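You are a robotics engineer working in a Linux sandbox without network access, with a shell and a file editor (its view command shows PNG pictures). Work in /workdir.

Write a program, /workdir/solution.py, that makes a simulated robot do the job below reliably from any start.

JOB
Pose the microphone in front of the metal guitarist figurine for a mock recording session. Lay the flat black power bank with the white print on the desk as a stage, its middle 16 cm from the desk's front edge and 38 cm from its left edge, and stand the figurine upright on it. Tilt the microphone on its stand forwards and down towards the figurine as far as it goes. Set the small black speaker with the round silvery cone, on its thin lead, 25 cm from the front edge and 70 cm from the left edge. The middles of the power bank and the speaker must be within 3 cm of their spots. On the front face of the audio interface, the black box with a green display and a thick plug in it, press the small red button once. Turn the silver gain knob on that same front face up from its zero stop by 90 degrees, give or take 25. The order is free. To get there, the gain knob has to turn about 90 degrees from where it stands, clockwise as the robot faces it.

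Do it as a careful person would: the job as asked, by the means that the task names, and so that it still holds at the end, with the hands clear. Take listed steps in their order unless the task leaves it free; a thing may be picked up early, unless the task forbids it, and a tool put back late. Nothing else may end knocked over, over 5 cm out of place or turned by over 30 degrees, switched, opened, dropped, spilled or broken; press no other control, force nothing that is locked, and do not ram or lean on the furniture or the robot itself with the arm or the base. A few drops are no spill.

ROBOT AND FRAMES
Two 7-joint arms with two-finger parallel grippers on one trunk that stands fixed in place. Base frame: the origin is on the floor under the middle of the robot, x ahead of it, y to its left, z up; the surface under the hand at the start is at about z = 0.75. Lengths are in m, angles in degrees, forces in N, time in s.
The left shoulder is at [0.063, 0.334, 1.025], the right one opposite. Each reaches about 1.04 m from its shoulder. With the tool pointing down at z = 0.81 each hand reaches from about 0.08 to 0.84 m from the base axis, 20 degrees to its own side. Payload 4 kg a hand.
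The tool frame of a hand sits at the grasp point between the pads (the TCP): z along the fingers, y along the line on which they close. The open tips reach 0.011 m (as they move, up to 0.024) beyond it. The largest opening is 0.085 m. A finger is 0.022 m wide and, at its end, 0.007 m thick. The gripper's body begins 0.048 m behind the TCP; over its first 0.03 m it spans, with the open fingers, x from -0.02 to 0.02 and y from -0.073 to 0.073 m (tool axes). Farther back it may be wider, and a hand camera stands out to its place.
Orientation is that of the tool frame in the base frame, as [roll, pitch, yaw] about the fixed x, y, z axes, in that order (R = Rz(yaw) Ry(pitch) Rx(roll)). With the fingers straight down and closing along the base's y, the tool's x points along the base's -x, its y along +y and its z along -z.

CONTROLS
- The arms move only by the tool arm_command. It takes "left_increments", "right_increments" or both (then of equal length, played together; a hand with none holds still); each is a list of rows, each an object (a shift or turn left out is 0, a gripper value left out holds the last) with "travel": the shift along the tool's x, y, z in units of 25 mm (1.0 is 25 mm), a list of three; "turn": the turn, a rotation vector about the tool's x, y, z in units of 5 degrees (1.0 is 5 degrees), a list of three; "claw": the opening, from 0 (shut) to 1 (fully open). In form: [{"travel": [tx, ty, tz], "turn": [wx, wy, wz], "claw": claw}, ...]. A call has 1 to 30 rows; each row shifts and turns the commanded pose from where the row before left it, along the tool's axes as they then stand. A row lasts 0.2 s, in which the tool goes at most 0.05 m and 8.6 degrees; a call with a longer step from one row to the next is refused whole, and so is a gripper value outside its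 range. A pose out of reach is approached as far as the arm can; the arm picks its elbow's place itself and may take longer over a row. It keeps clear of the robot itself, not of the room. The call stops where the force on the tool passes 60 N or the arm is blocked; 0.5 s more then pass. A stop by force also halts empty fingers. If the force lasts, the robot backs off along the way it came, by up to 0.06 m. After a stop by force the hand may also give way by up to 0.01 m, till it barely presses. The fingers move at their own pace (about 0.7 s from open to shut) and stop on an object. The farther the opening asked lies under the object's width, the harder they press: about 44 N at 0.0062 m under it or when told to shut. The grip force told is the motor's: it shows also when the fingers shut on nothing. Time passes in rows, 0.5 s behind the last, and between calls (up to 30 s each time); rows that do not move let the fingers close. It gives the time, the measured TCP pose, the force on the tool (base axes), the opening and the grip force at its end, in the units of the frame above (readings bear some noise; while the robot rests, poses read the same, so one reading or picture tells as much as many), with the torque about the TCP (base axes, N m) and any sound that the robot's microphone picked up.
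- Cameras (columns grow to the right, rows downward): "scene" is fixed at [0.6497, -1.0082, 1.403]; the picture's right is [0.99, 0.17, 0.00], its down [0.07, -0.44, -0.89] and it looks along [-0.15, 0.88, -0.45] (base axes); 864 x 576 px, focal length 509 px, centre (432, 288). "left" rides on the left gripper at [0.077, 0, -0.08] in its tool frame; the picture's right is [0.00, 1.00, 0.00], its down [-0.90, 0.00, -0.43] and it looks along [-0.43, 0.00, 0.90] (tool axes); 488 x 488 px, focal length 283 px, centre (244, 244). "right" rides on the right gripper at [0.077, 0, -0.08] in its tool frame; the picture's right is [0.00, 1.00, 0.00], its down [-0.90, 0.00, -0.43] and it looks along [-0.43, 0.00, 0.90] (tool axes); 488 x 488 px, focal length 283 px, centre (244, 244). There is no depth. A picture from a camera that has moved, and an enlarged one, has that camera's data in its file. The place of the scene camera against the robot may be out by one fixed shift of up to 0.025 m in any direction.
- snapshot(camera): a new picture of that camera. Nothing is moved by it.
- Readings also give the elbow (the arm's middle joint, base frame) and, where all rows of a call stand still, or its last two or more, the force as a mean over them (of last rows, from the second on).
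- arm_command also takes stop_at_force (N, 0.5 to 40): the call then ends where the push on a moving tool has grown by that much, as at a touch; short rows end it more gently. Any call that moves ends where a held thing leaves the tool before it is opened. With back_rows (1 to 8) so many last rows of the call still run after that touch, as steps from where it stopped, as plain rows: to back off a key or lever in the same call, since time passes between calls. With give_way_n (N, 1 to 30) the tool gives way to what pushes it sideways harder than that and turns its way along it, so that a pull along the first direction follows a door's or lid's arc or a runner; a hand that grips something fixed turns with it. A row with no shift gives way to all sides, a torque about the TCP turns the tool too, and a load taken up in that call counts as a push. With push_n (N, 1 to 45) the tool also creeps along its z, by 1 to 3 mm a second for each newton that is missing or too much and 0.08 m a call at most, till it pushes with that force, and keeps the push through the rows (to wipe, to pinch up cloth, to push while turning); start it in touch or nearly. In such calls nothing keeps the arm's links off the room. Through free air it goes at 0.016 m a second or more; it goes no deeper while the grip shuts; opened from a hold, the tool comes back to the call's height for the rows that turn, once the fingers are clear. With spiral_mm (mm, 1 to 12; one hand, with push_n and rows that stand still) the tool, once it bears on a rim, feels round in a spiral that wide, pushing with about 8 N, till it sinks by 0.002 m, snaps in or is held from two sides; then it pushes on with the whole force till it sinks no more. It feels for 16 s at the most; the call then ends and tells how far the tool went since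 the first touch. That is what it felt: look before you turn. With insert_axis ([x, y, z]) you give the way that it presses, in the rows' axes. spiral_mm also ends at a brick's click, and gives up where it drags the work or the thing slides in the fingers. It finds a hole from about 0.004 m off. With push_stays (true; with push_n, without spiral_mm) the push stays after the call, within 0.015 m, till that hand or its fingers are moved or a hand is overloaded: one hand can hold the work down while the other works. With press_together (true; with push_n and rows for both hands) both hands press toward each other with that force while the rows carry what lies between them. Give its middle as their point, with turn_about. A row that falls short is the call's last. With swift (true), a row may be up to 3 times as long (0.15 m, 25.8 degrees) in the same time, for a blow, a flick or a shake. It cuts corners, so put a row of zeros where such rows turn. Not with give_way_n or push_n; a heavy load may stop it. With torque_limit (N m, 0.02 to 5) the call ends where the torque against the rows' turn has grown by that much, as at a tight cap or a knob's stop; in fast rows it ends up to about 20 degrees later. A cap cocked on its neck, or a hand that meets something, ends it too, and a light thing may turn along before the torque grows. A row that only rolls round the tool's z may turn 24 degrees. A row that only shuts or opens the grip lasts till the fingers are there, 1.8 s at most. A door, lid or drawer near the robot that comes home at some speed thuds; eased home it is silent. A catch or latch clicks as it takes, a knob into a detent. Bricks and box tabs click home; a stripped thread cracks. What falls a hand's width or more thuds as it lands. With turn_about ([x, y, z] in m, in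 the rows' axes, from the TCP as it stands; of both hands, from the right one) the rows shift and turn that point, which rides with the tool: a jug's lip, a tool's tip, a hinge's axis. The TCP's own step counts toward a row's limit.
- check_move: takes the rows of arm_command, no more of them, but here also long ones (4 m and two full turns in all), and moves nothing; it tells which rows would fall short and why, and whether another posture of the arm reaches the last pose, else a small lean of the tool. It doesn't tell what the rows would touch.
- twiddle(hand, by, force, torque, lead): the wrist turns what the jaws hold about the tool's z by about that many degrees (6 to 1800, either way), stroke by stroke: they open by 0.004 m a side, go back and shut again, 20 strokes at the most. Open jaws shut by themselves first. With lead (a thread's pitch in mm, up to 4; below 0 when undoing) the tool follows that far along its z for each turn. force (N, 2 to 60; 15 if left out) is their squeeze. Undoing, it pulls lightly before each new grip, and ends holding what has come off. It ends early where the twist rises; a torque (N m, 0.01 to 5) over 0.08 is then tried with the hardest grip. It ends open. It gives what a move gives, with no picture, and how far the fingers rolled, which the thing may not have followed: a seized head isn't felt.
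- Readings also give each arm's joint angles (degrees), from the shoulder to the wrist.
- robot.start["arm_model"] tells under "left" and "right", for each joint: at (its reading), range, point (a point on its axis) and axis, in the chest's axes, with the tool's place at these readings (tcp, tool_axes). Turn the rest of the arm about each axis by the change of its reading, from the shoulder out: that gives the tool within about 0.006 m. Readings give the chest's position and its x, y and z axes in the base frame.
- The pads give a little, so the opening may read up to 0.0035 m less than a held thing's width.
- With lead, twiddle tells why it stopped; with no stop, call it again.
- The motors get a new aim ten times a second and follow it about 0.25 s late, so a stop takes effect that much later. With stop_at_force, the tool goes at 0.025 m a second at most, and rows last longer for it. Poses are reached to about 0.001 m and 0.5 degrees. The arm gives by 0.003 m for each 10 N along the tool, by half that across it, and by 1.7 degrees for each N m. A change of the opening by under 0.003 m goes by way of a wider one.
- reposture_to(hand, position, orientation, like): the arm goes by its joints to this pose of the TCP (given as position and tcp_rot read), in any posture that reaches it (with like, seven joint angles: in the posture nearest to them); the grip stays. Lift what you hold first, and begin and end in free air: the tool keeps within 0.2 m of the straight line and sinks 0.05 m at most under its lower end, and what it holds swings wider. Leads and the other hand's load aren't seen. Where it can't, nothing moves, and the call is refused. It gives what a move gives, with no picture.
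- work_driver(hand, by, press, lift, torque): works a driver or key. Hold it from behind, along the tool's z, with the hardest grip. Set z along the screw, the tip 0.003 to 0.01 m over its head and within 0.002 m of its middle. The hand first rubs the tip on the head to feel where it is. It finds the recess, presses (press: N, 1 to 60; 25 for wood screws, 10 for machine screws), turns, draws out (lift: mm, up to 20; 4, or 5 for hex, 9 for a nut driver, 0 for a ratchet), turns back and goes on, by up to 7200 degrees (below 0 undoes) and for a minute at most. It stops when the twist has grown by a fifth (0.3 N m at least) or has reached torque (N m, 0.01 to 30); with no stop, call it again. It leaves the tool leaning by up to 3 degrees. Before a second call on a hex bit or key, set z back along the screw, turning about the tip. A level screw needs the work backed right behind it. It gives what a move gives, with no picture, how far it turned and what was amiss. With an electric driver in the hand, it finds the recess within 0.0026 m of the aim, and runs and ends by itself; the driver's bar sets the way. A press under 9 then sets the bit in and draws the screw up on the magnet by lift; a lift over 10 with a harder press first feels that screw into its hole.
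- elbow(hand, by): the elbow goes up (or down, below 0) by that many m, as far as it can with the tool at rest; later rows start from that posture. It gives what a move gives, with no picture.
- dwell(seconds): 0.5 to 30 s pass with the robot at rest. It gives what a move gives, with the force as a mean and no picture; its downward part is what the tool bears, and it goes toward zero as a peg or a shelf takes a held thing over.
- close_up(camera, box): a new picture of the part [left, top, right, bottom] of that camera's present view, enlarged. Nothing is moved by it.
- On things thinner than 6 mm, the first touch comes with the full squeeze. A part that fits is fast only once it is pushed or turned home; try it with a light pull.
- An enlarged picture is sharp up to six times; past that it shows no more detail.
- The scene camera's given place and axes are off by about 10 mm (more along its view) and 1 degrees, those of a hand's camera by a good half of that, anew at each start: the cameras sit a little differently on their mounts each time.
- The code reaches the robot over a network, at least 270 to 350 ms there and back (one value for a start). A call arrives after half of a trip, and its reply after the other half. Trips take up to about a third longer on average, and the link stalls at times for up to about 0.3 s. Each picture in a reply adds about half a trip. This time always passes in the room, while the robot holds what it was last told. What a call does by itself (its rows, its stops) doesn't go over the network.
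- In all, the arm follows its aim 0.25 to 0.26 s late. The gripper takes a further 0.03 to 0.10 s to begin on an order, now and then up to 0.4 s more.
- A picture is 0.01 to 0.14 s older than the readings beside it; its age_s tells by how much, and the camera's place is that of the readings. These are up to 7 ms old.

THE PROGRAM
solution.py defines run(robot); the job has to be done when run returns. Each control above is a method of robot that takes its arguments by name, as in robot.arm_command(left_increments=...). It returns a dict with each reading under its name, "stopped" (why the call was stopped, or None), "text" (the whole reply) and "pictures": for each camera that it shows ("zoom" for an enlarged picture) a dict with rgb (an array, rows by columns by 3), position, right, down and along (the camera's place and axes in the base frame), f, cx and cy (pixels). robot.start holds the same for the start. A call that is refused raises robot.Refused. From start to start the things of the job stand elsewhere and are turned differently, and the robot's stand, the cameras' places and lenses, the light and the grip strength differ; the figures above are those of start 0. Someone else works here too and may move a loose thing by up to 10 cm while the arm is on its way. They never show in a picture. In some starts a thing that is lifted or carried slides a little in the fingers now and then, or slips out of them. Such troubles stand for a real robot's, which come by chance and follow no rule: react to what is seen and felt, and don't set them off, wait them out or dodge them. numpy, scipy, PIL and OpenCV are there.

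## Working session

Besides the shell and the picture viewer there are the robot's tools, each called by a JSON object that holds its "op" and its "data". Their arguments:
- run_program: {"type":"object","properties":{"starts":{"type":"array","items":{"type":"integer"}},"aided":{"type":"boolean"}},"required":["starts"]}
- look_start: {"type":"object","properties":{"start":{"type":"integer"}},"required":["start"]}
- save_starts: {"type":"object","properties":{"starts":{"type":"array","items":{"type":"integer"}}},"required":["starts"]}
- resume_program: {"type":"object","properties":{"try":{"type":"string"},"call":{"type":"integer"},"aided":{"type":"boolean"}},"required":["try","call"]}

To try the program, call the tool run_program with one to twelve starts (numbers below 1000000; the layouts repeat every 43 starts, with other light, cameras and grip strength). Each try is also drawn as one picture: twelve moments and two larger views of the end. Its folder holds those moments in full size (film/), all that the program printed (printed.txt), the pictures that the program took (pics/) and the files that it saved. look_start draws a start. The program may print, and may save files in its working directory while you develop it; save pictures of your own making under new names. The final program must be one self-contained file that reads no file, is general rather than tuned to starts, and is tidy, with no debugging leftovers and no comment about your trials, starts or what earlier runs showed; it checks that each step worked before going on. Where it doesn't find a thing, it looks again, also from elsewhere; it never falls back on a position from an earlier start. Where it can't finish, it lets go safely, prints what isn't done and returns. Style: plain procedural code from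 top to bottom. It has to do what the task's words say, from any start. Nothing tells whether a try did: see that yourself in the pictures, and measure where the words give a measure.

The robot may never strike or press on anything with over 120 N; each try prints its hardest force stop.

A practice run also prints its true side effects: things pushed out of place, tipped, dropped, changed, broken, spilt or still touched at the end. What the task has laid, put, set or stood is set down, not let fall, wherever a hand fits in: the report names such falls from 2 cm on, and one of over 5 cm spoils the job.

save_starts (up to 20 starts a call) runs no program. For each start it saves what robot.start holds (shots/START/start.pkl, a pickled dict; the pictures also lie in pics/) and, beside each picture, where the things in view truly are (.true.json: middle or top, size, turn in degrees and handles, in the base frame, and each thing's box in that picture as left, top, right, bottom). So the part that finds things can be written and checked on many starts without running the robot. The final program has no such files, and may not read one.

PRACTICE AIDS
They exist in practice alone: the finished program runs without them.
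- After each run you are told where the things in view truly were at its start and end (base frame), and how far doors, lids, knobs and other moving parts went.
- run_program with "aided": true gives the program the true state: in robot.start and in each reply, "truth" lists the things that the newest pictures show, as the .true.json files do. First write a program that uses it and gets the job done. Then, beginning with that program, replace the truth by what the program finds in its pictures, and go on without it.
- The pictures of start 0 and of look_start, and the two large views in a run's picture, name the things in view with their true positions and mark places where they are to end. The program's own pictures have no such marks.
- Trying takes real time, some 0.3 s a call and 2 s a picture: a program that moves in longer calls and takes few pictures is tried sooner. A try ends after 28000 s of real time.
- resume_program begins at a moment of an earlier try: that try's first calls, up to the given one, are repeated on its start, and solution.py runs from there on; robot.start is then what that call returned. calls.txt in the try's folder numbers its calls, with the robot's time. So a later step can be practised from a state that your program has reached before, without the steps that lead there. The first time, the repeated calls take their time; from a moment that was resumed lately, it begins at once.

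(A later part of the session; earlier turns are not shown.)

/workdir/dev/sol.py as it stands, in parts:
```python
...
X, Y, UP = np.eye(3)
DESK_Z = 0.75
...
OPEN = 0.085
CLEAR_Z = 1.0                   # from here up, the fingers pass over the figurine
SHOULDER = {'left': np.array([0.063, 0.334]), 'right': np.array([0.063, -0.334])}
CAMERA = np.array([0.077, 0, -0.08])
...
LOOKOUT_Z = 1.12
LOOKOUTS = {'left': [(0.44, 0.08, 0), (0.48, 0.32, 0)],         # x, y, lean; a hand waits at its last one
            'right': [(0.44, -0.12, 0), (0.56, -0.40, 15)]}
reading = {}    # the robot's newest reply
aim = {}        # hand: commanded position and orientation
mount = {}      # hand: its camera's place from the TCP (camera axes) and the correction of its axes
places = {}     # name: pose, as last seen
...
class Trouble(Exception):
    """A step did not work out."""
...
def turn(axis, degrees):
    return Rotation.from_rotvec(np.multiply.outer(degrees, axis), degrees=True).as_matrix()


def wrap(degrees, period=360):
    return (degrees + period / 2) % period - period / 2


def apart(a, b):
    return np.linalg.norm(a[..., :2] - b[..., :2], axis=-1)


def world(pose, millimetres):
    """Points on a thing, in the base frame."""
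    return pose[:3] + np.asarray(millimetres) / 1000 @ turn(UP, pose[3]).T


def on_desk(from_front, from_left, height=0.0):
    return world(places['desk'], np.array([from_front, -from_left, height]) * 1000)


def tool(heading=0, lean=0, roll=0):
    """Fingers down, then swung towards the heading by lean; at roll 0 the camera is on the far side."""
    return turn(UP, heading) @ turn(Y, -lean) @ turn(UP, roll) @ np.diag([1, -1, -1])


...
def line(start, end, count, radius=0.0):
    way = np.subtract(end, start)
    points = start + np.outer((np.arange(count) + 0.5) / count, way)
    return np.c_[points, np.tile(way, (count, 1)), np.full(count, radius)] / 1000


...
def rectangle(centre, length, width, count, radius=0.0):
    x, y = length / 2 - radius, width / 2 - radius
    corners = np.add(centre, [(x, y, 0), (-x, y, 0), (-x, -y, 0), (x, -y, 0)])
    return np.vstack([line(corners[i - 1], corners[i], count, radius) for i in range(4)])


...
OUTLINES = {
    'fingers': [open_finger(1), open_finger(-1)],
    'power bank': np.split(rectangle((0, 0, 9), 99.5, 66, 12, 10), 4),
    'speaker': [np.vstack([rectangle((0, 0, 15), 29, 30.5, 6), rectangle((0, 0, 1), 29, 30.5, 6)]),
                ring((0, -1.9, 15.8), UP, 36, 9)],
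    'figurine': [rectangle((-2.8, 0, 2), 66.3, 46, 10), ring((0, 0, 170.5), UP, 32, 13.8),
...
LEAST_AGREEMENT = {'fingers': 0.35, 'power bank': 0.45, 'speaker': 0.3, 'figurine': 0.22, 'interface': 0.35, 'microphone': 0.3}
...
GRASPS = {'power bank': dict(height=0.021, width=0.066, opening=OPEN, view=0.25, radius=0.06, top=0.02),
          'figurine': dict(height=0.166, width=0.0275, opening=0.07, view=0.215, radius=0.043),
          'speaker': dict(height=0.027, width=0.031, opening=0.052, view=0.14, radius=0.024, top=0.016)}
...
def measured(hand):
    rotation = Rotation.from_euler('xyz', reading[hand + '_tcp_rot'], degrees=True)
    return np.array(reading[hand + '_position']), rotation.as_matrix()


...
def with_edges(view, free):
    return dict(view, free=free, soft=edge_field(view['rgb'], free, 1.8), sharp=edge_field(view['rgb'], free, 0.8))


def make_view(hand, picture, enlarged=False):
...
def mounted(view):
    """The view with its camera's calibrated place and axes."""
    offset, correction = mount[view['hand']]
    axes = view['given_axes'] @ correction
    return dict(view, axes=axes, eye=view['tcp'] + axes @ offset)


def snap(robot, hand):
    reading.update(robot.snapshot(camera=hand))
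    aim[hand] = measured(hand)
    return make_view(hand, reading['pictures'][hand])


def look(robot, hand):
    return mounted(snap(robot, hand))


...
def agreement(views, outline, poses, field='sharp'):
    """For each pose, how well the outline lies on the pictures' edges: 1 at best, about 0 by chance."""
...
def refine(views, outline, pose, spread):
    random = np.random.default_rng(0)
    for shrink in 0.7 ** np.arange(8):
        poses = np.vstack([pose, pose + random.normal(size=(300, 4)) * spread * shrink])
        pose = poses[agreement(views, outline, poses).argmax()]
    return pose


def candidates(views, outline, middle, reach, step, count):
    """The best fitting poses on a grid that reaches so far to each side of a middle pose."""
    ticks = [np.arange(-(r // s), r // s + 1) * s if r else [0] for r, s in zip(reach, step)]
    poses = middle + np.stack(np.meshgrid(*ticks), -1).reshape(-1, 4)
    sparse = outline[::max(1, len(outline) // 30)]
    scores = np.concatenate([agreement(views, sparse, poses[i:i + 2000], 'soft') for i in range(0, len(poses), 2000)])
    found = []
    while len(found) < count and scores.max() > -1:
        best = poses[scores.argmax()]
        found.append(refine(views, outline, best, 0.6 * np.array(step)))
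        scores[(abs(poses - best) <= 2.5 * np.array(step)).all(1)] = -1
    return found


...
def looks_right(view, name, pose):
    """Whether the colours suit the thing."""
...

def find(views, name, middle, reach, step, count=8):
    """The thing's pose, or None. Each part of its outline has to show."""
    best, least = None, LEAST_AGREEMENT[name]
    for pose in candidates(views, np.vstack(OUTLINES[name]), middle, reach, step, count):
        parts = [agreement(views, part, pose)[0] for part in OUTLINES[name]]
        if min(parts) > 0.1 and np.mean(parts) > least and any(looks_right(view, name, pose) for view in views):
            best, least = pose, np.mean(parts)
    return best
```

```bash
cd /workdir/dev; python - <<'E'
s=open('sol.py').read()
s=s[:s.index('def find(views')]
s=s.replace("""    'power bank': np.split(rectangle((0, 0, 9), 99.5, 66, 12, 10), 4),""","""    'power bank': [rectangle((0, 0, 9), 99.5, 66, 12, 10)],""")
s=s.replace("""    found = []
    while len(found) < count and""","""    found = [refine(views, outline, middle, 0.6 * np.array(step))]
    while len(found) < count and""")
s+='''def find(views, name, middle, reach, step):
    """The thing's pose, or None. Each part of its outline has to show."""
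    parts = OUTLINES[name]
    poses = [pose for pose in candidates(views, np.vstack(parts), middle, reach, step, 12)
             if any(looks_right(view, name, pose) for view in views)]
    if not poses:
        return None
    scores = np.array([agreement(views, part, poses) for part in parts])
    best = scores.mean(0).argmax()
    return poses[best] if scores[:, best].mean() > LEAST_AGREEMENT[name] and scores[:, best].min() > 0.08 else None


# ---------------------------------------------------------------- moving

def follow(robot, hand, poses, step=0.04, **options):
    """Moves the tool through the poses. Returns whether a touch that was asked for ended the move."""
    rows = []
    position, orientation = aim[hand]
    for target, facing in poses:
        swing = Rotation.from_matrix(orientation.T @ facing).as_rotvec(degrees=True)
        count = int(max(np.linalg.norm(target - position) / step, np.linalg.norm(swing) / 8)) + 1
        for _ in range(count):
            travel = orientation.T @ (target - position) / count
            rows.append({'travel': (travel / 0.025).tolist(), 'turn': (swing / count / 5).tolist()})
            orientation = orientation @ Rotation.from_rotvec(swing / count, degrees=True).as_matrix()
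        position = target
    for i in range(0, len(rows), 30):
        reading.update(robot.arm_command(**{hand + '_increments': rows[i:i + 30]}, **options))
        if reading['stopped']:
            aim[hand] = measured(hand)
            if 'stop_at_force' in options and 'force' in reading['stopped']:
                return True
            raise Trouble(reading['stopped'])
    if np.linalg.norm(measured(hand)[0] - position) > 0.012 + 0.001 * force(hand):
        aim[hand] = measured(hand)
        raise Trouble(f'the {hand} hand fell short')
    aim[hand] = position, orientation
    return False


def move(robot, hand, position, orientation=None, **options):
    orientation = aim[hand][1] if orientation is None else orientation
    return follow(robot, hand, [(np.array(position, float), orientation)], **options)


def settle(robot, hand, position):
    """Makes up for what the last move has left between the tool and the position."""
    error = position - measured(hand)[0]
    if np.linalg.norm(error) > 0.0012:
        move(robot, hand, aim[hand][0] + error)
        aim[hand] = position, aim[hand][1]


def force(hand):
    return np.linalg.norm(reading[hand + '_contact_force'])


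def claw(robot, hand, opening):
    reading.update(robot.arm_command(**{hand + '_increments': [{'claw': opening / OPEN}]}))
    return reading[hand + '_width']


def rise(robot, hand):
    x, y, z = aim[hand][0]
    if z < CLEAR_Z:
        move(robot, hand, (x, y, z + 0.065), step=0.02)
        x, y = (x, y) + 0.06 * (SHOULDER[hand] - (x, y)) * (apart(SHOULDER[hand], aim[hand][0]) > 0.64)
        move(robot, hand, (x, y, CLEAR_Z))


def go_to_lookout(robot, hand, index=-1, ahead=0):
    x, y, lean = LOOKOUTS[hand][index]
    rise(robot, hand)
    move(robot, hand, (x + 0.05 * ahead, y - 0.05 * ahead, LOOKOUT_Z), tool(0, lean + 14 * ahead))


# ---------------------------------------------------------------- cameras and desk

def camera_offset(views):
    """The camera's place from the TCP in its own axes, from where the open fingers show."""
    in_tool = [with_edges(dict(view, eye=CAMERA, axes=view['tool'].T @ view['given_axes']), np.ones_like(view['free']))
               for view in views]
    shift = find(in_tool, 'fingers', np.zeros(4), (0.027, 0.027, 0.03, 0), (0.0015, 0.0015, 0.0015, 0))
    if shift is None:
        raise Trouble('a hand camera does not show the fingers')
    return np.mean([(CAMERA - shift[:3]) @ view['axes'] for view in in_tool], axis=0)


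def calibrate(views):
    """Finds how each hand camera sits: the lines of sight to a detail in two pictures have to meet."""
    offsets = {hand: camera_offset([view for view in views if view['hand'] == hand]) for hand in SHOULDER}
    sift = cv2.SIFT_create(contrastThreshold=0.02, enable_precise_upscale=True)
    rays, details, pairs = [], [], []
    for view in views:
        points, described = sift.detectAndCompute(view['rgb'], cv2.erode(view['free'], np.ones((25, 25))))
        rays.append(np.c_[(cv2.KeyPoint_convert(points) - view['centre']) / view['f'], np.ones(len(points))])
        details.append(described)
    for i, j in itertools.combinations(range(len(views)), 2):
        matches = [a for a, b in cv2.BFMatcher().knnMatch(details[i], details[j], k=2) if a.distance < 0.7 * b.distance]
        if len(matches) > 5 and apart(views[i]['tcp'], views[j]['tcp']) > 0.05:
            pairs.append((i, j, rays[i][[m.queryIdx for m in matches]], rays[j][[m.trainIdx for m in matches]]))

    def misses(tilts):
        for hand, tilt in zip(SHOULDER, tilts.reshape(2, 3)):
            mount[hand] = offsets[hand], Rotation.from_rotvec(tilt).as_matrix()
        placed, gaps = [mounted(view) for view in views], [30 * tilts]
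        for i, j, first, second in pairs:
            normals = np.cross(placed[j]['eye'] - placed[i]['eye'], first @ placed[i]['axes'].T)
            gaps.append(placed[j]['f'] * (normals @ placed[j]['axes'] * second).sum(1) / np.linalg.norm(normals, axis=1))
        return np.concatenate(gaps)

    tilts = np.zeros(6)
    for tolerance in (3, 0.6):
        tilts = least_squares(misses, tilts, loss='cauchy', f_scale=tolerance, x_scale=0.01).x
    misses(tilts)


def first_edge(views, pieces, start, way):
    """Shifts a line from the start pose along a way until all its pieces lie on an edge."""
    poses = start + np.outer(np.arange(0, 0.65, 0.001), np.r_[turn(UP, start[3]) @ way, 0])
    scores = np.array([agreement(views, piece, poses) for piece in pieces])
    whole = np.flatnonzero((scores.min(0) > 0.15) & (scores.mean(0) > 0.28))
    if not len(whole):
        raise Trouble("an edge of the desk is not in sight")
    return poses[whole[0] + scores.mean(0)[whole[0]:whole[0] + 6].argmax()]


def desk_corner(views):
    """The pose of the desk's front left corner."""
    front = line((0, -400, 0), (0, 400, 0), 60)
    lines = candidates(views, front, np.array([0.25, 0, DESK_Z, 0]), (0.2, 0, 0, 12), (0.002, 0, 0, 0.5), 8)
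    lines = [pose for pose in lines if agreement(views, front, pose)[0] > 0.35]
    if not lines:
        raise Trouble("the desk's front edge is not in sight")
    pose = max(lines, key=lambda pose: pose[0])
    return first_edge(views, np.split(line((20, 0, 0), (230, 0, 0), 45), 3), pose + [0, 0.2, 0, 0], Y)


def get_bearings(robot):
    views = [] if aim else [make_view(hand, robot.start['pictures'][hand]) for hand in SHOULDER]
    for hand, side in (('left', 1), ('right', -1)):
        aim[hand] = measured(hand)
        move(robot, hand, (0.46, 0.3 * side, 1.15), tool(0, 0, -90 * side))
        views.append(snap(robot, hand))
    views += lookout_views(robot, ahead=0 if len(views) > 2 else 1)
    calibrate(views)
    views = [mounted(view) for view in views]
    places['desk'] = desk_corner(views)
    locate_things(views)


def lookout_views(robot, ahead):
    views = []
    for hand in LOOKOUTS:
        for index in range(len(LOOKOUTS[hand])):
            go_to_lookout(robot, hand, index, ahead)
            views.append(snap(robot, hand))
    return views


def locate_things(views):
    middle = np.r_[on_desk(0.28, 0.64), 0]
    bank = find(views, 'power bank', middle, (0.26, 0.55, 0, 90), (0.006, 0.006, 0, 15))
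    figurine = None
    if bank is not None:
        figurine = find(views, 'figurine', top_of(bank), (0.05, 0.05, 0, 180), (0.003, 0.003, 0, 15))
    if figurine is None:
        figurine = find(views, 'figurine', np.r_[on_desk(0.2, 0.56), 0], (0.19, 0.5, 0, 180), (0.004, 0.004, 0, 24))
    speaker = find(views, 'speaker', middle, (0.3, 0.55, 0, 180), (0.004, 0.004, 0, 60))
    places.update({'power bank': bank, 'figurine': figurine, 'speaker': speaker})


def survey(robot):
    """Looks over the desk for the loose things, and again from elsewhere if one is missing."""
    for ahead in (0, 1):
        views = [mounted(view) for view in lookout_views(robot, ahead)] + (views if ahead else [])
        locate_things(views)
        if all(places[name] is not None for name in GRASPS):
            return


# ---------------------------------------------------------------- power bank, figurine and speaker

def top_of(bank):
    """The pose in which the figurine stands on the power bank, facing the back of the desk."""
    return np.r_[bank[:2], bank[2] + GRASPS['power bank']['top'], 90 + wrap(bank[3] - 90, 180)]


def bearing(hand, point):
    x, y = point[:2] - SHOULDER[hand]
    return np.degrees(np.arctan2(y, x))


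def plan_route(hand, name, goal):
    """The poses of the thing's foot on its way to the goal, each with the tool's roll for its yaw."""
    start = places[name]
    first, last = bearing(hand, start), bearing(hand, goal)
    rolls = first + wrap(start[3] - first + np.array([0, 180]))
    period = 360 if name == 'figurine' else 180
    swings = [0] if name == 'speaker' else wrap(goal[3] - start[3], period) + np.array([-period, 0, period])
    roll, swing = min(itertools.product(rolls, swings),
                      key=lambda way: max(abs(way[0] - first), abs(way[0] + way[1] - last)) + 0.3 * abs(way[1]))
    count = int(max(apart(start, goal) / 0.018, abs(swing) / 7)) + 2
    return np.linspace(np.r_[start[:3], roll], np.r_[goal[:3], roll + swing], count)


def room_beside(route, figurine):
    """The least gap between the figurine and the hand, camera included, on a route low over the desk."""
    rim = world(figurine, [(72, -12, 0), (52, -12, 0), (52, 2, 0), (-50, -12, 0)] + [(x, y, 0) for x in (30, -3, -36) for y in (23, 0, -23)])
    local = ((rim - route[:, None, :3]) @ turn(UP, route[:, 3]))[..., :2]
    boxes = [((0, 0), (0.02, 0.075)), ((0.022, 0), (0.083, 0.048))]
    return min(np.linalg.norm(np.maximum(abs(local - middle) - half, 0), axis=-1).min() for middle, half in boxes)


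def parking_place(route):
    """The nearest free place for the figurine that is clear of the route and in the left hand's reach."""
    figurine, speaker = places['figurine'], places['speaker']
    spots = [np.r_[on_desk(u, v), figurine[3]] for u in np.arange(0.07, 0.21, 0.015) for v in np.arange(0.12, 1.0, 0.015)]
    spots = [spot for spot in spots if room_beside(route, spot) > 0.04 and (speaker is None or apart(spot, speaker) > 0.09)
             and 0.3 < apart(spot, SHOULDER['left']) < FIGURINE_REACH - 0.01]
    if not spots:
        raise Trouble('there is no free place for the figurine')
    return min(spots, key=lambda spot: apart(spot, figurine))


def grasp_orientation(hand, name, pose):
    """Fingers down; for a far speaker they lean outwards just enough to reach it."""
    heading = bearing(hand, places[name])
    excess = np.clip(apart(places[name], SHOULDER[hand]) - 0.68, 0, 0.13) if name == 'speaker' else 0
    return tool(heading, np.degrees(np.arcsin(excess / 0.31)), pose[3] - heading)


def pick(robot, hand, name, goal):
    """Grips the thing, looking at it on the way down. Returns the route to the goal."""
    grasp = GRASPS[name]
    pose = plan_route(hand, name, goal)[0]
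    for height in (grasp['view'], grasp['height'] + 0.035):
        move(robot, hand, pose[:3] + height * UP, grasp_orientation(hand, name, pose), step=0.035)
        seen = find([look(robot, hand)], name, places[name], (0.06, 0.06, 0, 180), (0.002, 0.002, 0, 10))
        if seen is None or apart(seen, places[name]) > 0.012:
            raise Trouble(f'the {name} is not where it was')
        places[name] = seen
        pose = np.r_[seen[:3], pose[3] + wrap(seen[3] - pose[3], 180)]
    return pose
'''
open('sol.py','w').write(s)
E
grep -n "def plan_route" sol.py
```

```text
463:def plan_route(hand, name, goal):
```

```bash
cd /workdir; python - <<'E'
import re,glob,numpy as np
for r in sorted(glob.glob('runs/008_*'))[:7]:
    out=[];last=None
    for l in open(r+'/printed.txt'):
        m=re.match(r'[\d.]+ l \[(.*?)\] \[(.*?)\] F \[(.*?)\].* mi (\S+)',l)
        if m:
            p=np.array(m[1].split(),float); F=np.linalg.norm(np.array(m[3].split(','),float))
            if F>8: out.append(f"{m[4]}/{F:.0f}N/{np.linalg.norm(p-last)*1000:.1f}")
            last=p
    print(r[9:],' '.join(out))
E
```

```text
start0 -6.8/19N/47.3 14.4/26N/44.3 18.6/22N/8.8 20.1/24N/3.3 23.1/21N/6.6 24.4/24N/2.9 25.0/29N/1.3 25.0/34N/0.5
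start1 -6.1/19N/47.0 14.7/26N/44.9 17.1/26N/5.2 18.6/27N/3.3 20.4/28N/4.0 22.1/27N/3.4 24.6/28N/5.2 25.0/33N/1.1 25.0/36N/0.7
start11 -6.4/19N/48.9 17.1/25N/47.8 21.9/18N/10.1 22.4/21N/1.3 25.0/22N/5.3 25.0/28N/0.6 25.0/35N/0.6
start15 -8.4/19N/46.3 15.0/22N/48.0 16.6/23N/3.3 19.8/22N/6.9 22.4/22N/5.5 24.0/22N/4.0 25.0/25N/2.4 25.0/32N/0.6 25.0/37N/0.8
start18 -6.8/18N/47.2 13.5/25N/42.6 15.3/27N/3.7 19.7/22N/9.3 20.9/23N/2.6 24.3/22N/7.8 25.0/24N/1.6 25.0/30N/0.5 25.0/34N/0.8
start2 -8.1/18N/46.4 12.0/29N/42.0 16.9/23N/10.2 18.6/24N/3.6 21.6/23N/6.2 22.6/24N/2.7 25.0/25N/5.1 25.0/32N/0.6 25.0/38N/0.6
start3 -7.0/19N/49.8 13.8/29N/43.8 21.5/13N/16.4 21.5/18N/1.3 22.6/22N/2.3 24.8/22N/5.0 25.0/29N/0.7 25.0/33N/0.4
```

```bash
cd /workdir; cat dev/sol.py
```

```text
"""Sets the desk up for a mock recording session.

Things are found by fitting their outlines to the edges in the hand cameras' pictures.
A pose is [x, y, z, yaw] in the base frame, in metres and degrees; outlines are given in millimetres.
"""
import itertools

import cv2
import numpy as np
from scipy.optimize import least_squares
from scipy.spatial.transform import Rotation

X, Y, UP = np.eye(3)
DESK_Z = 0.75
STAGE_SPOT = (0.16, 0.38)       # from the desk's front edge, from its left edge
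SPEAKER_SPOT = (0.25, 0.70)
GAIN_TURN = 90

OPEN = 0.085
CLEAR_Z = 1.0                   # from here up, the fingers pass over the figurine
SHOULDER = {'left': np.array([0.063, 0.334]), 'right': np.array([0.063, -0.334])}
CAMERA = np.array([0.077, 0, -0.08])
FINGER_EDGE = np.array([0.0095, 0, 0.023])      # the tip's edge that leads when the tool leans forwards
GRIPPER_IN_PICTURE = np.array([[0, 355], [100, 280], [170, 280], [170, 370], [135, 420], [353, 420], [318, 370],
                               [318, 280], [388, 280], [488, 355], [488, 488], [0, 488]])
FAINT = 0.04                    # edges of less contrast than this count less
LOOKOUT_Z = 1.12
LOOKOUTS = {'left': [(0.44, 0.08, 0), (0.48, 0.32, 0)],         # x, y, lean; a hand waits at its last one
            'right': [(0.44, -0.12, 0), (0.56, -0.40, 15)]}

reading = {}    # the robot's newest reply
aim = {}        # hand: commanded position and orientation
mount = {}      # hand: its camera's place from the TCP (camera axes) and the correction of its axes
places = {}     # name: pose, as last seen
progress = {}   # what a repeated step has to know of its earlier attempts


class Trouble(Exception):
    """A step did not work out."""


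# ---------------------------------------------------------------- geometry

def turn(axis, degrees):
    return Rotation.from_rotvec(np.multiply.outer(degrees, axis), degrees=True).as_matrix()


def wrap(degrees, period=360):
    return (degrees + period / 2) % period - period / 2


def apart(a, b):
    return np.linalg.norm(a[..., :2] - b[..., :2], axis=-1)


def world(pose, millimetres):
    """Points on a thing, in the base frame."""
    return pose[:3] + np.asarray(millimetres) / 1000 @ turn(UP, pose[3]).T


def on_desk(from_front, from_left, height=0.0):
    return world(places['desk'], np.array([from_front, -from_left, height]) * 1000)


def tool(heading=0, lean=0, roll=0):
    """Fingers down, then swung towards the heading by lean; at roll 0 the camera is on the far side."""
    return turn(UP, heading) @ turn(Y, -lean) @ turn(UP, roll) @ np.diag([1, -1, -1])


# ---------------------------------------------------------------- outlines
# A row holds a point, the way the edge runs there, and the radius by which the edge stands off the point.

def line(start, end, count, radius=0.0):
    way = np.subtract(end, start)
    points = start + np.outer((np.arange(count) + 0.5) / count, way)
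    return np.c_[points, np.tile(way, (count, 1)), np.full(count, radius)] / 1000


def rod(start, end, count, radius):
    return np.vstack([line(start, end, count, radius), line(end, start, count, radius)])


def ring(centre, axis, count, radius):
    spokes = radius * turn(axis, np.arange(count) * 360 / count) @ Y
    return np.c_[centre + spokes, np.cross(axis, spokes), np.zeros(count)] / 1000


def ball(centre, count, radius):
    slopes = np.degrees(np.arcsin(np.linspace(-0.98, 0.98, count)))
    ways = radius * turn(UP, np.arange(count) * 137.5) @ turn(Y, slopes) @ X
    return np.c_[np.tile(centre, (count, 1)), ways, np.full(count, radius)] / 1000


def rectangle(centre, length, width, count, radius=0.0):
    x, y = length / 2 - radius, width / 2 - radius
    corners = np.add(centre, [(x, y, 0), (-x, y, 0), (-x, -y, 0), (x, -y, 0)])
    return np.vstack([line(corners[i - 1], corners[i], count, radius) for i in range(4)])


def open_finger(side):
    pad, seam, back = side * 42.5, side * 43.7, side * 49.1
    return np.vstack([line((11, seam, -25), (11, seam, 7), 8), line((11, back, -25), (11, back, 7), 8),
                      line((-11, pad, -25), (-11, pad, 7), 8), line((-7, pad, 11), (7, pad, 11), 8),
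                      line((11, seam, -26.2), (11, back, -26.2), 4), line((9.7, pad, 10), (9.7, back, 10), 4)])


def microphone_head(tilt):
    """The middle of the head, with the line from the swivel to it tilted forwards from the upright."""
    return 308 * UP + turn(Y, -tilt) @ (123 * UP)


HEAD_RADIUS = 23.8
KNOB = np.array([-6, 0, 24.5])          # on the interface: x into its front face, y to the left
BUTTON = np.array([-5, -21.7, 24.5])
OUTLINES = {
    'fingers': [open_finger(1), open_finger(-1)],
    'power bank': [rectangle((0, 0, 9), 99.5, 66, 12, 10)],
    'speaker': [np.vstack([rectangle((0, 0, 15), 29, 30.5, 6), rectangle((0, 0, 1), 29, 30.5, 6)]),
                ring((0, -1.9, 15.8), UP, 36, 9)],
    'figurine': [rectangle((-2.8, 0, 2), 66.3, 46, 10), ring((0, 0, 170.5), UP, 32, 13.8),
                 np.vstack([rod((55, -12.8, 137.5), (0, -12.5, 86.6), 10, 2.5),
                            ball((45.4, -5.6, 120), 8, 5), ball((11.4, 1.6, 84.5), 8, 7.6)])],
    'interface': [np.vstack([line((3.7, -48, 47), (3.7, 55, 47), 10), line((1.1, -48, 44.2), (1.1, 55, 44.2), 10),
                             line((111.6, -48, 46), (111.6, 55, 46), 8), line((1, -48, 4.6), (1, 25, 4.6), 6)]),
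                  np.vstack([line((5, -49.6, 40), (100, -49.6, 40), 10, 8), line((100, 57.1, 36.8), (5, 57.1, 36.8), 10, 9),
                             line((-1, -56.8, 12), (-1, -56.8, 36), 5), line((-1, 63.2, 12), (-1, 63.2, 36), 5)]),
                  np.vstack([ring((49, 23.9, 58), UP, 16, 11.5), ring((-12.1, 0, 24.9), X, 12, 7.6),
                             rod((-2, 0, 24.5), (-11, 0, 24.5), 4, 7.4), ring((-4.1, -21.6, 24.6), X, 8, 3.8)])],
    'microphone': [ball(microphone_head(20), 50, HEAD_RADIUS),
                   np.vstack([rod((0, 0, 168), (0, 0, 248), 15, 6.1), rod((0, 0, 50), (0, 0, 148), 10, 13)])],
}
LEAST_AGREEMENT = {'fingers': 0.35, 'power bank': 0.45, 'speaker': 0.3, 'figurine': 0.22, 'interface': 0.35, 'microphone': 0.3}
# The TCP's height over a thing's foot, its width, the opening to pass round it, the height to look from,
# and the radius and height of its foot.
GRASPS = {'power bank': dict(height=0.021, width=0.066, opening=OPEN, view=0.25, radius=0.06, top=0.02),
          'figurine': dict(height=0.166, width=0.0275, opening=0.07, view=0.215, radius=0.043),
          'speaker': dict(height=0.027, width=0.031, opening=0.052, view=0.14, radius=0.024, top=0.016)}


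# ---------------------------------------------------------------- pictures

def measured(hand):
    rotation = Rotation.from_euler('xyz', reading[hand + '_tcp_rot'], degrees=True)
    return np.array(reading[hand + '_position']), rotation.as_matrix()


def edge_field(rgb, free, blur):
    """Each pixel's edge direction as a doubled angle, whatever the contrast, and whether the pixel counts."""
    image = cv2.GaussianBlur(np.sqrt(rgb.astype(np.float32) / 255 + 0.03), (0, 0), blur)
    gy, gx = np.gradient(image, axis=(0, 1))
    xx, yy, xy = (gx * gx).sum(2), (gy * gy).sum(2), (gx * gy).sum(2)
    power = xx + yy + 1e-9
    norm = np.sqrt(power * (cv2.dilate(power, np.ones((3, 3))) + (FAINT / blur) ** 2))
    return np.dstack([(xx - yy) / norm, 2 * xy / norm, np.ones_like(xx)]) * free[..., None]


def with_edges(view, free):
    return dict(view, free=free, soft=edge_field(view['rgb'], free, 1.8), sharp=edge_field(view['rgb'], free, 0.8))


def make_view(hand, picture, enlarged=False):
    free = np.ones(picture['rgb'].shape[:2], np.uint8)
    if not enlarged:
        cv2.fillPoly(free, [GRIPPER_IN_PICTURE], 0)
    axes = Rotation.from_matrix(np.c_[picture['right'], picture['down'], picture['along']]).as_matrix()
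    tcp, orientation = measured(hand)
    return with_edges(dict(hand=hand, rgb=picture['rgb'], tcp=tcp, tool=orientation, given_axes=axes,
                           f=float(picture['f']), centre=np.float32([picture['cx'], picture['cy']]) - 0.5), free)


def mounted(view):
    """The view with its camera's calibrated place and axes."""
    offset, correction = mount[view['hand']]
    axes = view['given_axes'] @ correction
    return dict(view, axes=axes, eye=view['tcp'] + axes @ offset)


def snap(robot, hand):
    reading.update(robot.snapshot(camera=hand))
    aim[hand] = measured(hand)
    return make_view(hand, reading['pictures'][hand])


def look(robot, hand):
    return mounted(snap(robot, hand))


def enlarge(robot, view, point, half):
    u, v = np.clip(pixels(view, point), half, len(view['rgb']) - half).astype(int).tolist()
    reading.update(robot.close_up(camera=view['hand'], box=[u - half, v - half, u + half, v + half]))
    return mounted(make_view(view['hand'], reading['pictures']['zoom'], enlarged=True))


def pixels(view, points):
    local = (points - view['eye']) @ view['axes']
    return local[..., :2] / np.maximum(local[..., 2:], 1e-3) * view['f'] + view['centre']


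def colours(view, points):
    """The colours at a list of points; NaN where they are not in the picture."""
    image = np.where(view['free'][..., None], np.float32(view['rgb']), np.nan)
    at = np.float32(pixels(view, points))[None]
    return cv2.remap(image, at, None, cv2.INTER_LINEAR, borderValue=[np.nan] * 3)[0]


# ---------------------------------------------------------------- fitting outlines

def agreement(views, outline, poses, field='sharp'):
    """For each pose, how well the outline lies on the pictures' edges: 1 at best, about 0 by chance."""
    poses, outline = np.atleast_2d(poses), np.float32(outline)
    spins = np.float32(turn(UP, poses[:, 3]))
    total = seen = 0
    for view in views:
        into = np.float32(view['axes'].T) @ spins
        origins = np.float32((poses[:, :3] - view['eye']) @ view['axes'])
        x, y, z = (into @ outline[:, :3].T + origins[..., None]).swapaxes(0, 1)
        u, v, w = (into @ outline[:, 3:6].T).swapaxes(0, 1)
        a, b, c = y * w - z * v, z * u - x * w, x * v - y * u       # square to the edge and to the line of sight
        across = a * a + b * b + 1e-18
        out = outline[:, 6] / np.sqrt(across + c * c)
        scale = view['f'] / np.maximum(z + out * c, 1e-3)
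        edges = cv2.remap(view[field], (x + out * a) * scale + view['centre'][0],
                          (y + out * b) * scale + view['centre'][1], cv2.INTER_LINEAR)
        total = total + ((edges[..., 0] * (a * a - b * b) + edges[..., 1] * 2 * a * b) / across).mean(1)
        seen = seen + edges[..., 2].mean(1)
    return total / np.maximum(seen, 0.8)


def refine(views, outline, pose, spread):
    random = np.random.default_rng(0)
    for shrink in 0.7 ** np.arange(8):
        poses = np.vstack([pose, pose + random.normal(size=(300, 4)) * spread * shrink])
        pose = poses[agreement(views, outline, poses).argmax()]
    return pose


def candidates(views, outline, middle, reach, step, count):
    """The best fitting poses on a grid that reaches so far to each side of a middle pose."""
    ticks = [np.arange(-(r // s), r // s + 1) * s if r else [0] for r, s in zip(reach, step)]
    poses = middle + np.stack(np.meshgrid(*ticks), -1).reshape(-1, 4)
    sparse = outline[::max(1, len(outline) // 30)]
    scores = np.concatenate([agreement(views, sparse, poses[i:i + 2000], 'soft') for i in range(0, len(poses), 2000)])
    found = [refine(views, outline, middle, 0.6 * np.array(step))]
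    while len(found) < count and scores.max() > -1:
        best = poses[scores.argmax()]
        found.append(refine(views, outline, best, 0.6 * np.array(step)))
        scores[(abs(poses - best) <= 2.5 * np.array(step)).all(1)] = -1
    return found


def brightness(view, pose, outline):
    greys = colours(view, world(pose, outline[:, :3] * 1000)).mean(1)
    return np.nanmedian(greys) if np.isfinite(greys).mean() > 0.5 else np.nan


def looks_right(view, name, pose):
    """Whether the colours suit the thing."""
    if name == 'power bank':
        top, around = rectangle((0, 0, 20), 84, 54, 8), rectangle((0, 0, 0), 140, 106, 8)
        return brightness(view, pose, top) < 0.7 * brightness(view, pose, around)
    if name == 'speaker':
        cone, case = ring((0, -1.9, 16), UP, 8, 4), ring((0, -1.9, 16), UP, 16, 12)
        return brightness(view, pose, cone) > 1.8 * brightness(view, pose, case)
    if name == 'interface':
        red, green, _ = colours(view, world(pose, line((0, -12, 37), (0, 7, 37), 20)[:, :3] * 1000)).mean(0)
        return green > 1.15 * red
    return True


def find(views, name, middle, reach, step):
    """The thing's pose, or None. Each part of its outline has to show."""
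    parts = OUTLINES[name]
    poses = [pose for pose in candidates(views, np.vstack(parts), middle, reach, step, 12)
             if any(looks_right(view, name, pose) for view in views)]
    if not poses:
        return None
    scores = np.array([agreement(views, part, poses) for part in parts])
    best = scores.mean(0).argmax()
    return poses[best] if scores[:, best].mean() > LEAST_AGREEMENT[name] and scores[:, best].min() > 0.08 else None


# ---------------------------------------------------------------- moving

def follow(robot, hand, poses, step=0.04, **options):
    """Moves the tool through the poses. Returns whether a touch that was asked for ended the move."""
    rows = []
    position, orientation = aim[hand]
    for target, facing in poses:
        swing = Rotation.from_matrix(orientation.T @ facing).as_rotvec(degrees=True)
        count = int(max(np.linalg.norm(target - position) / step, np.linalg.norm(swing) / 8)) + 1
        for _ in range(count):
            travel = orientation.T @ (target - position) / count
            rows.append({'travel': (travel / 0.025).tolist(), 'turn': (swing / count / 5).tolist()})
            orientation = orientation @ Rotation.from_rotvec(swing / count, degrees=True).as_matrix()
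        position = target
    for i in range(0, len(rows), 30):
        reading.update(robot.arm_command(**{hand + '_increments': rows[i:i + 30]}, **options))
        if reading['stopped']:
            aim[hand] = measured(hand)
            if 'stop_at_force' in options and 'force' in reading['stopped']:
                return True
            raise Trouble(reading['stopped'])
    if np.linalg.norm(measured(hand)[0] - position) > 0.012 + 0.001 * force(hand):
        aim[hand] = measured(hand)
        raise Trouble(f'the {hand} hand fell short')
    aim[hand] = position, orientation
    return False


def move(robot, hand, position, orientation=None, **options):
    orientation = aim[hand][1] if orientation is None else orientation
    return follow(robot, hand, [(np.array(position, float), orientation)], **options)


def settle(robot, hand, position):
    """Makes up for what the last move has left between the tool and the position."""
    error = position - measured(hand)[0]
    if np.linalg.norm(error) > 0.0012:
        move(robot, hand, aim[hand][0] + error)
        aim[hand] = position, aim[hand][1]


def force(hand):
    return np.linalg.norm(reading[hand + '_contact_force'])


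def claw(robot, hand, opening):
    reading.update(robot.arm_command(**{hand + '_increments': [{'claw': opening / OPEN}]}))
    return reading[hand + '_width']


def rise(robot, hand):
    x, y, z = aim[hand][0]
    if z < CLEAR_Z:
        move(robot, hand, (x, y, z + 0.065), step=0.02)
        x, y = (x, y) + 0.06 * (SHOULDER[hand] - (x, y)) * (apart(SHOULDER[hand], aim[hand][0]) > 0.64)
        move(robot, hand, (x, y, CLEAR_Z))


def go_to_lookout(robot, hand, index=-1, ahead=0):
    x, y, lean = LOOKOUTS[hand][index]
    rise(robot, hand)
    move(robot, hand, (x + 0.05 * ahead, y - 0.05 * ahead, LOOKOUT_Z), tool(0, lean + 14 * ahead))


# ---------------------------------------------------------------- cameras and desk

def camera_offset(views):
    """The camera's place from the TCP in its own axes, from where the open fingers show."""
    in_tool = [with_edges(dict(view, eye=CAMERA, axes=view['tool'].T @ view['given_axes']), np.ones_like(view['free']))
               for view in views]
    shift = find(in_tool, 'fingers', np.zeros(4), (0.027, 0.027, 0.03, 0), (0.0015, 0.0015, 0.0015, 0))
    if shift is None:
        raise Trouble('a hand camera does not show the fingers')
    return np.mean([(CAMERA - shift[:3]) @ view['axes'] for view in in_tool], axis=0)


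def calibrate(views):
    """Finds how each hand camera sits: the lines of sight to a detail in two pictures have to meet."""
    offsets = {hand: camera_offset([view for view in views if view['hand'] == hand]) for hand in SHOULDER}
    sift = cv2.SIFT_create(contrastThreshold=0.02, enable_precise_upscale=True)
    rays, details, pairs = [], [], []
    for view in views:
        points, described = sift.detectAndCompute(view['rgb'], cv2.erode(view['free'], np.ones((25, 25))))
        rays.append(np.c_[(cv2.KeyPoint_convert(points) - view['centre']) / view['f'], np.ones(len(points))])
        details.append(described)
    for i, j in itertools.combinations(range(len(views)), 2):
        matches = [a for a, b in cv2.BFMatcher().knnMatch(details[i], details[j], k=2) if a.distance < 0.7 * b.distance]
        if len(matches) > 5 and apart(views[i]['tcp'], views[j]['tcp']) > 0.05:
            pairs.append((i, j, rays[i][[m.queryIdx for m in matches]], rays[j][[m.trainIdx for m in matches]]))

    def misses(tilts):
        for hand, tilt in zip(SHOULDER, tilts.reshape(2, 3)):
            mount[hand] = offsets[hand], Rotation.from_rotvec(tilt).as_matrix()
        placed, gaps = [mounted(view) for view in views], [30 * tilts]
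        for i, j, first, second in pairs:
            normals = np.cross(placed[j]['eye'] - placed[i]['eye'], first @ placed[i]['axes'].T)
            gaps.append(placed[j]['f'] * (normals @ placed[j]['axes'] * second).sum(1) / np.linalg.norm(normals, axis=1))
        return np.concatenate(gaps)

    tilts = np.zeros(6)
    for tolerance in (3, 0.6):
        tilts = least_squares(misses, tilts, loss='cauchy', f_scale=tolerance, x_scale=0.01).x
    misses(tilts)


def first_edge(views, pieces, start, way):
    """Shifts a line from the start pose along a way until all its pieces lie on an edge."""
    poses = start + np.outer(np.arange(0, 0.65, 0.001), np.r_[turn(UP, start[3]) @ way, 0])
    scores = np.array([agreement(views, piece, poses) for piece in pieces])
    whole = np.flatnonzero((scores.min(0) > 0.15) & (scores.mean(0) > 0.28))
    if not len(whole):
        raise Trouble("an edge of the desk is not in sight")
    return poses[whole[0] + scores.mean(0)[whole[0]:whole[0] + 6].argmax()]


def desk_corner(views):
    """The pose of the desk's front left corner."""
    front = line((0, -400, 0), (0, 400, 0), 60)
    lines = candidates(views, front, np.array([0.25, 0, DESK_Z, 0]), (0.2, 0, 0, 12), (0.002, 0, 0, 0.5), 8)
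    lines = [pose for pose in lines if agreement(views, front, pose)[0] > 0.35]
    if not lines:
        raise Trouble("the desk's front edge is not in sight")
    pose = max(lines, key=lambda pose: pose[0])
    return first_edge(views, np.split(line((20, 0, 0), (230, 0, 0), 45), 3), pose + [0, 0.2, 0, 0], Y)


def get_bearings(robot):
    views = [] if aim else [make_view(hand, robot.start['pictures'][hand]) for hand in SHOULDER]
    for hand, side in (('left', 1), ('right', -1)):
        aim[hand] = measured(hand)
        move(robot, hand, (0.46, 0.3 * side, 1.15), tool(0, 0, -90 * side))
        views.append(snap(robot, hand))
    views += lookout_views(robot, ahead=0 if len(views) > 2 else 1)
    calibrate(views)
    views = [mounted(view) for view in views]
    places['desk'] = desk_corner(views)
    locate_things(views)


def lookout_views(robot, ahead):
    views = []
    for hand in LOOKOUTS:
        for index in range(len(LOOKOUTS[hand])):
            go_to_lookout(robot, hand, index, ahead)
            views.append(snap(robot, hand))
    return views


def locate_things(views):
    middle = np.r_[on_desk(0.28, 0.64), 0]
    bank = find(views, 'power bank', middle, (0.26, 0.55, 0, 90), (0.006, 0.006, 0, 15))
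    figurine = None
    if bank is not None:
        figurine = find(views, 'figurine', top_of(bank), (0.05, 0.05, 0, 180), (0.003, 0.003, 0, 15))
    if figurine is None:
        figurine = find(views, 'figurine', np.r_[on_desk(0.2, 0.56), 0], (0.19, 0.5, 0, 180), (0.004, 0.004, 0, 24))
    speaker = find(views, 'speaker', middle, (0.3, 0.55, 0, 180), (0.004, 0.004, 0, 60))
    places.update({'power bank': bank, 'figurine': figurine, 'speaker': speaker})


def survey(robot):
    """Looks over the desk for the loose things, and again from elsewhere if one is missing."""
    for ahead in (0, 1):
        views = [mounted(view) for view in lookout_views(robot, ahead)] + (views if ahead else [])
        locate_things(views)
        if all(places[name] is not None for name in GRASPS):
            return


# ---------------------------------------------------------------- power bank, figurine and speaker

def top_of(bank):
    """The pose in which the figurine stands on the power bank, facing the back of the desk."""
    return np.r_[bank[:2], bank[2] + GRASPS['power bank']['top'], 90 + wrap(bank[3] - 90, 180)]


def bearing(hand, point):
    x, y = point[:2] - SHOULDER[hand]
    return np.degrees(np.arctan2(y, x))


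def plan_route(hand, name, goal):
    """The poses of the thing's foot on its way to the goal, each with the tool's roll for its yaw."""
    start = places[name]
    first, last = bearing(hand, start), bearing(hand, goal)
    rolls = first + wrap(start[3] - first + np.array([0, 180]))
    period = 360 if name == 'figurine' else 180
    swings = [0] if name == 'speaker' else wrap(goal[3] - start[3], period) + np.array([-period, 0, period])
    roll, swing = min(itertools.product(rolls, swings),
                      key=lambda way: max(abs(way[0] - first), abs(way[0] + way[1] - last)) + 0.3 * abs(way[1]))
    count = int(max(apart(start, goal) / 0.018, abs(swing) / 7)) + 2
    return np.linspace(np.r_[start[:3], roll], np.r_[goal[:3], roll + swing], count)


def room_beside(route, figurine):
    """The least gap between the figurine and the hand, camera included, on a route low over the desk."""
    rim = world(figurine, [(72, -12, 0), (52, -12, 0), (52, 2, 0), (-50, -12, 0)] + [(x, y, 0) for x in (30, -3, -36) for y in (23, 0, -23)])
    local = ((rim - route[:, None, :3]) @ turn(UP, route[:, 3]))[..., :2]
    boxes = [((0, 0), (0.02, 0.075)), ((0.022, 0), (0.083, 0.048))]
    return min(np.linalg.norm(np.maximum(abs(local - middle) - half, 0), axis=-1).min() for middle, half in boxes)


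def parking_place(route):
    """The nearest free place for the figurine that is clear of the route and in the left hand's reach."""
    figurine, speaker = places['figurine'], places['speaker']
    spots = [np.r_[on_desk(u, v), figurine[3]] for u in np.arange(0.07, 0.21, 0.015) for v in np.arange(0.12, 1.0, 0.015)]
    spots = [spot for spot in spots if room_beside(route, spot) > 0.04 and (speaker is None or apart(spot, speaker) > 0.09)
             and 0.3 < apart(spot, SHOULDER['left']) < FIGURINE_REACH - 0.01]
    if not spots:
        raise Trouble('there is no free place for the figurine')
    return min(spots, key=lambda spot: apart(spot, figurine))


def grasp_orientation(hand, name, pose):
    """Fingers down; for a far speaker they lean outwards just enough to reach it."""
    heading = bearing(hand, places[name])
    excess = np.clip(apart(places[name], SHOULDER[hand]) - 0.68, 0, 0.13) if name == 'speaker' else 0
    return tool(heading, np.degrees(np.arcsin(excess / 0.31)), pose[3] - heading)


def pick(robot, hand, name, goal):
    """Grips the thing, looking at it on the way down. Returns the route to the goal."""
    grasp = GRASPS[name]
    pose = plan_route(hand, name, goal)[0]
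    for height in (grasp['view'], grasp['height'] + 0.035):
        move(robot, hand, pose[:3] + height * UP, grasp_orientation(hand, name, pose), step=0.035)
        seen = find([look(robot, hand)], name, places[name], (0.06, 0.06, 0, 180), (0.002, 0.002, 0, 10))
        if seen is None or apart(seen, places[name]) > 0.012:
            raise Trouble(f'the {name} is not where it was')
        places[name] = seen
        pose = np.r_[seen[:3], pose[3] + wrap(seen[3] - pose[3], 180)]
    return pose
```

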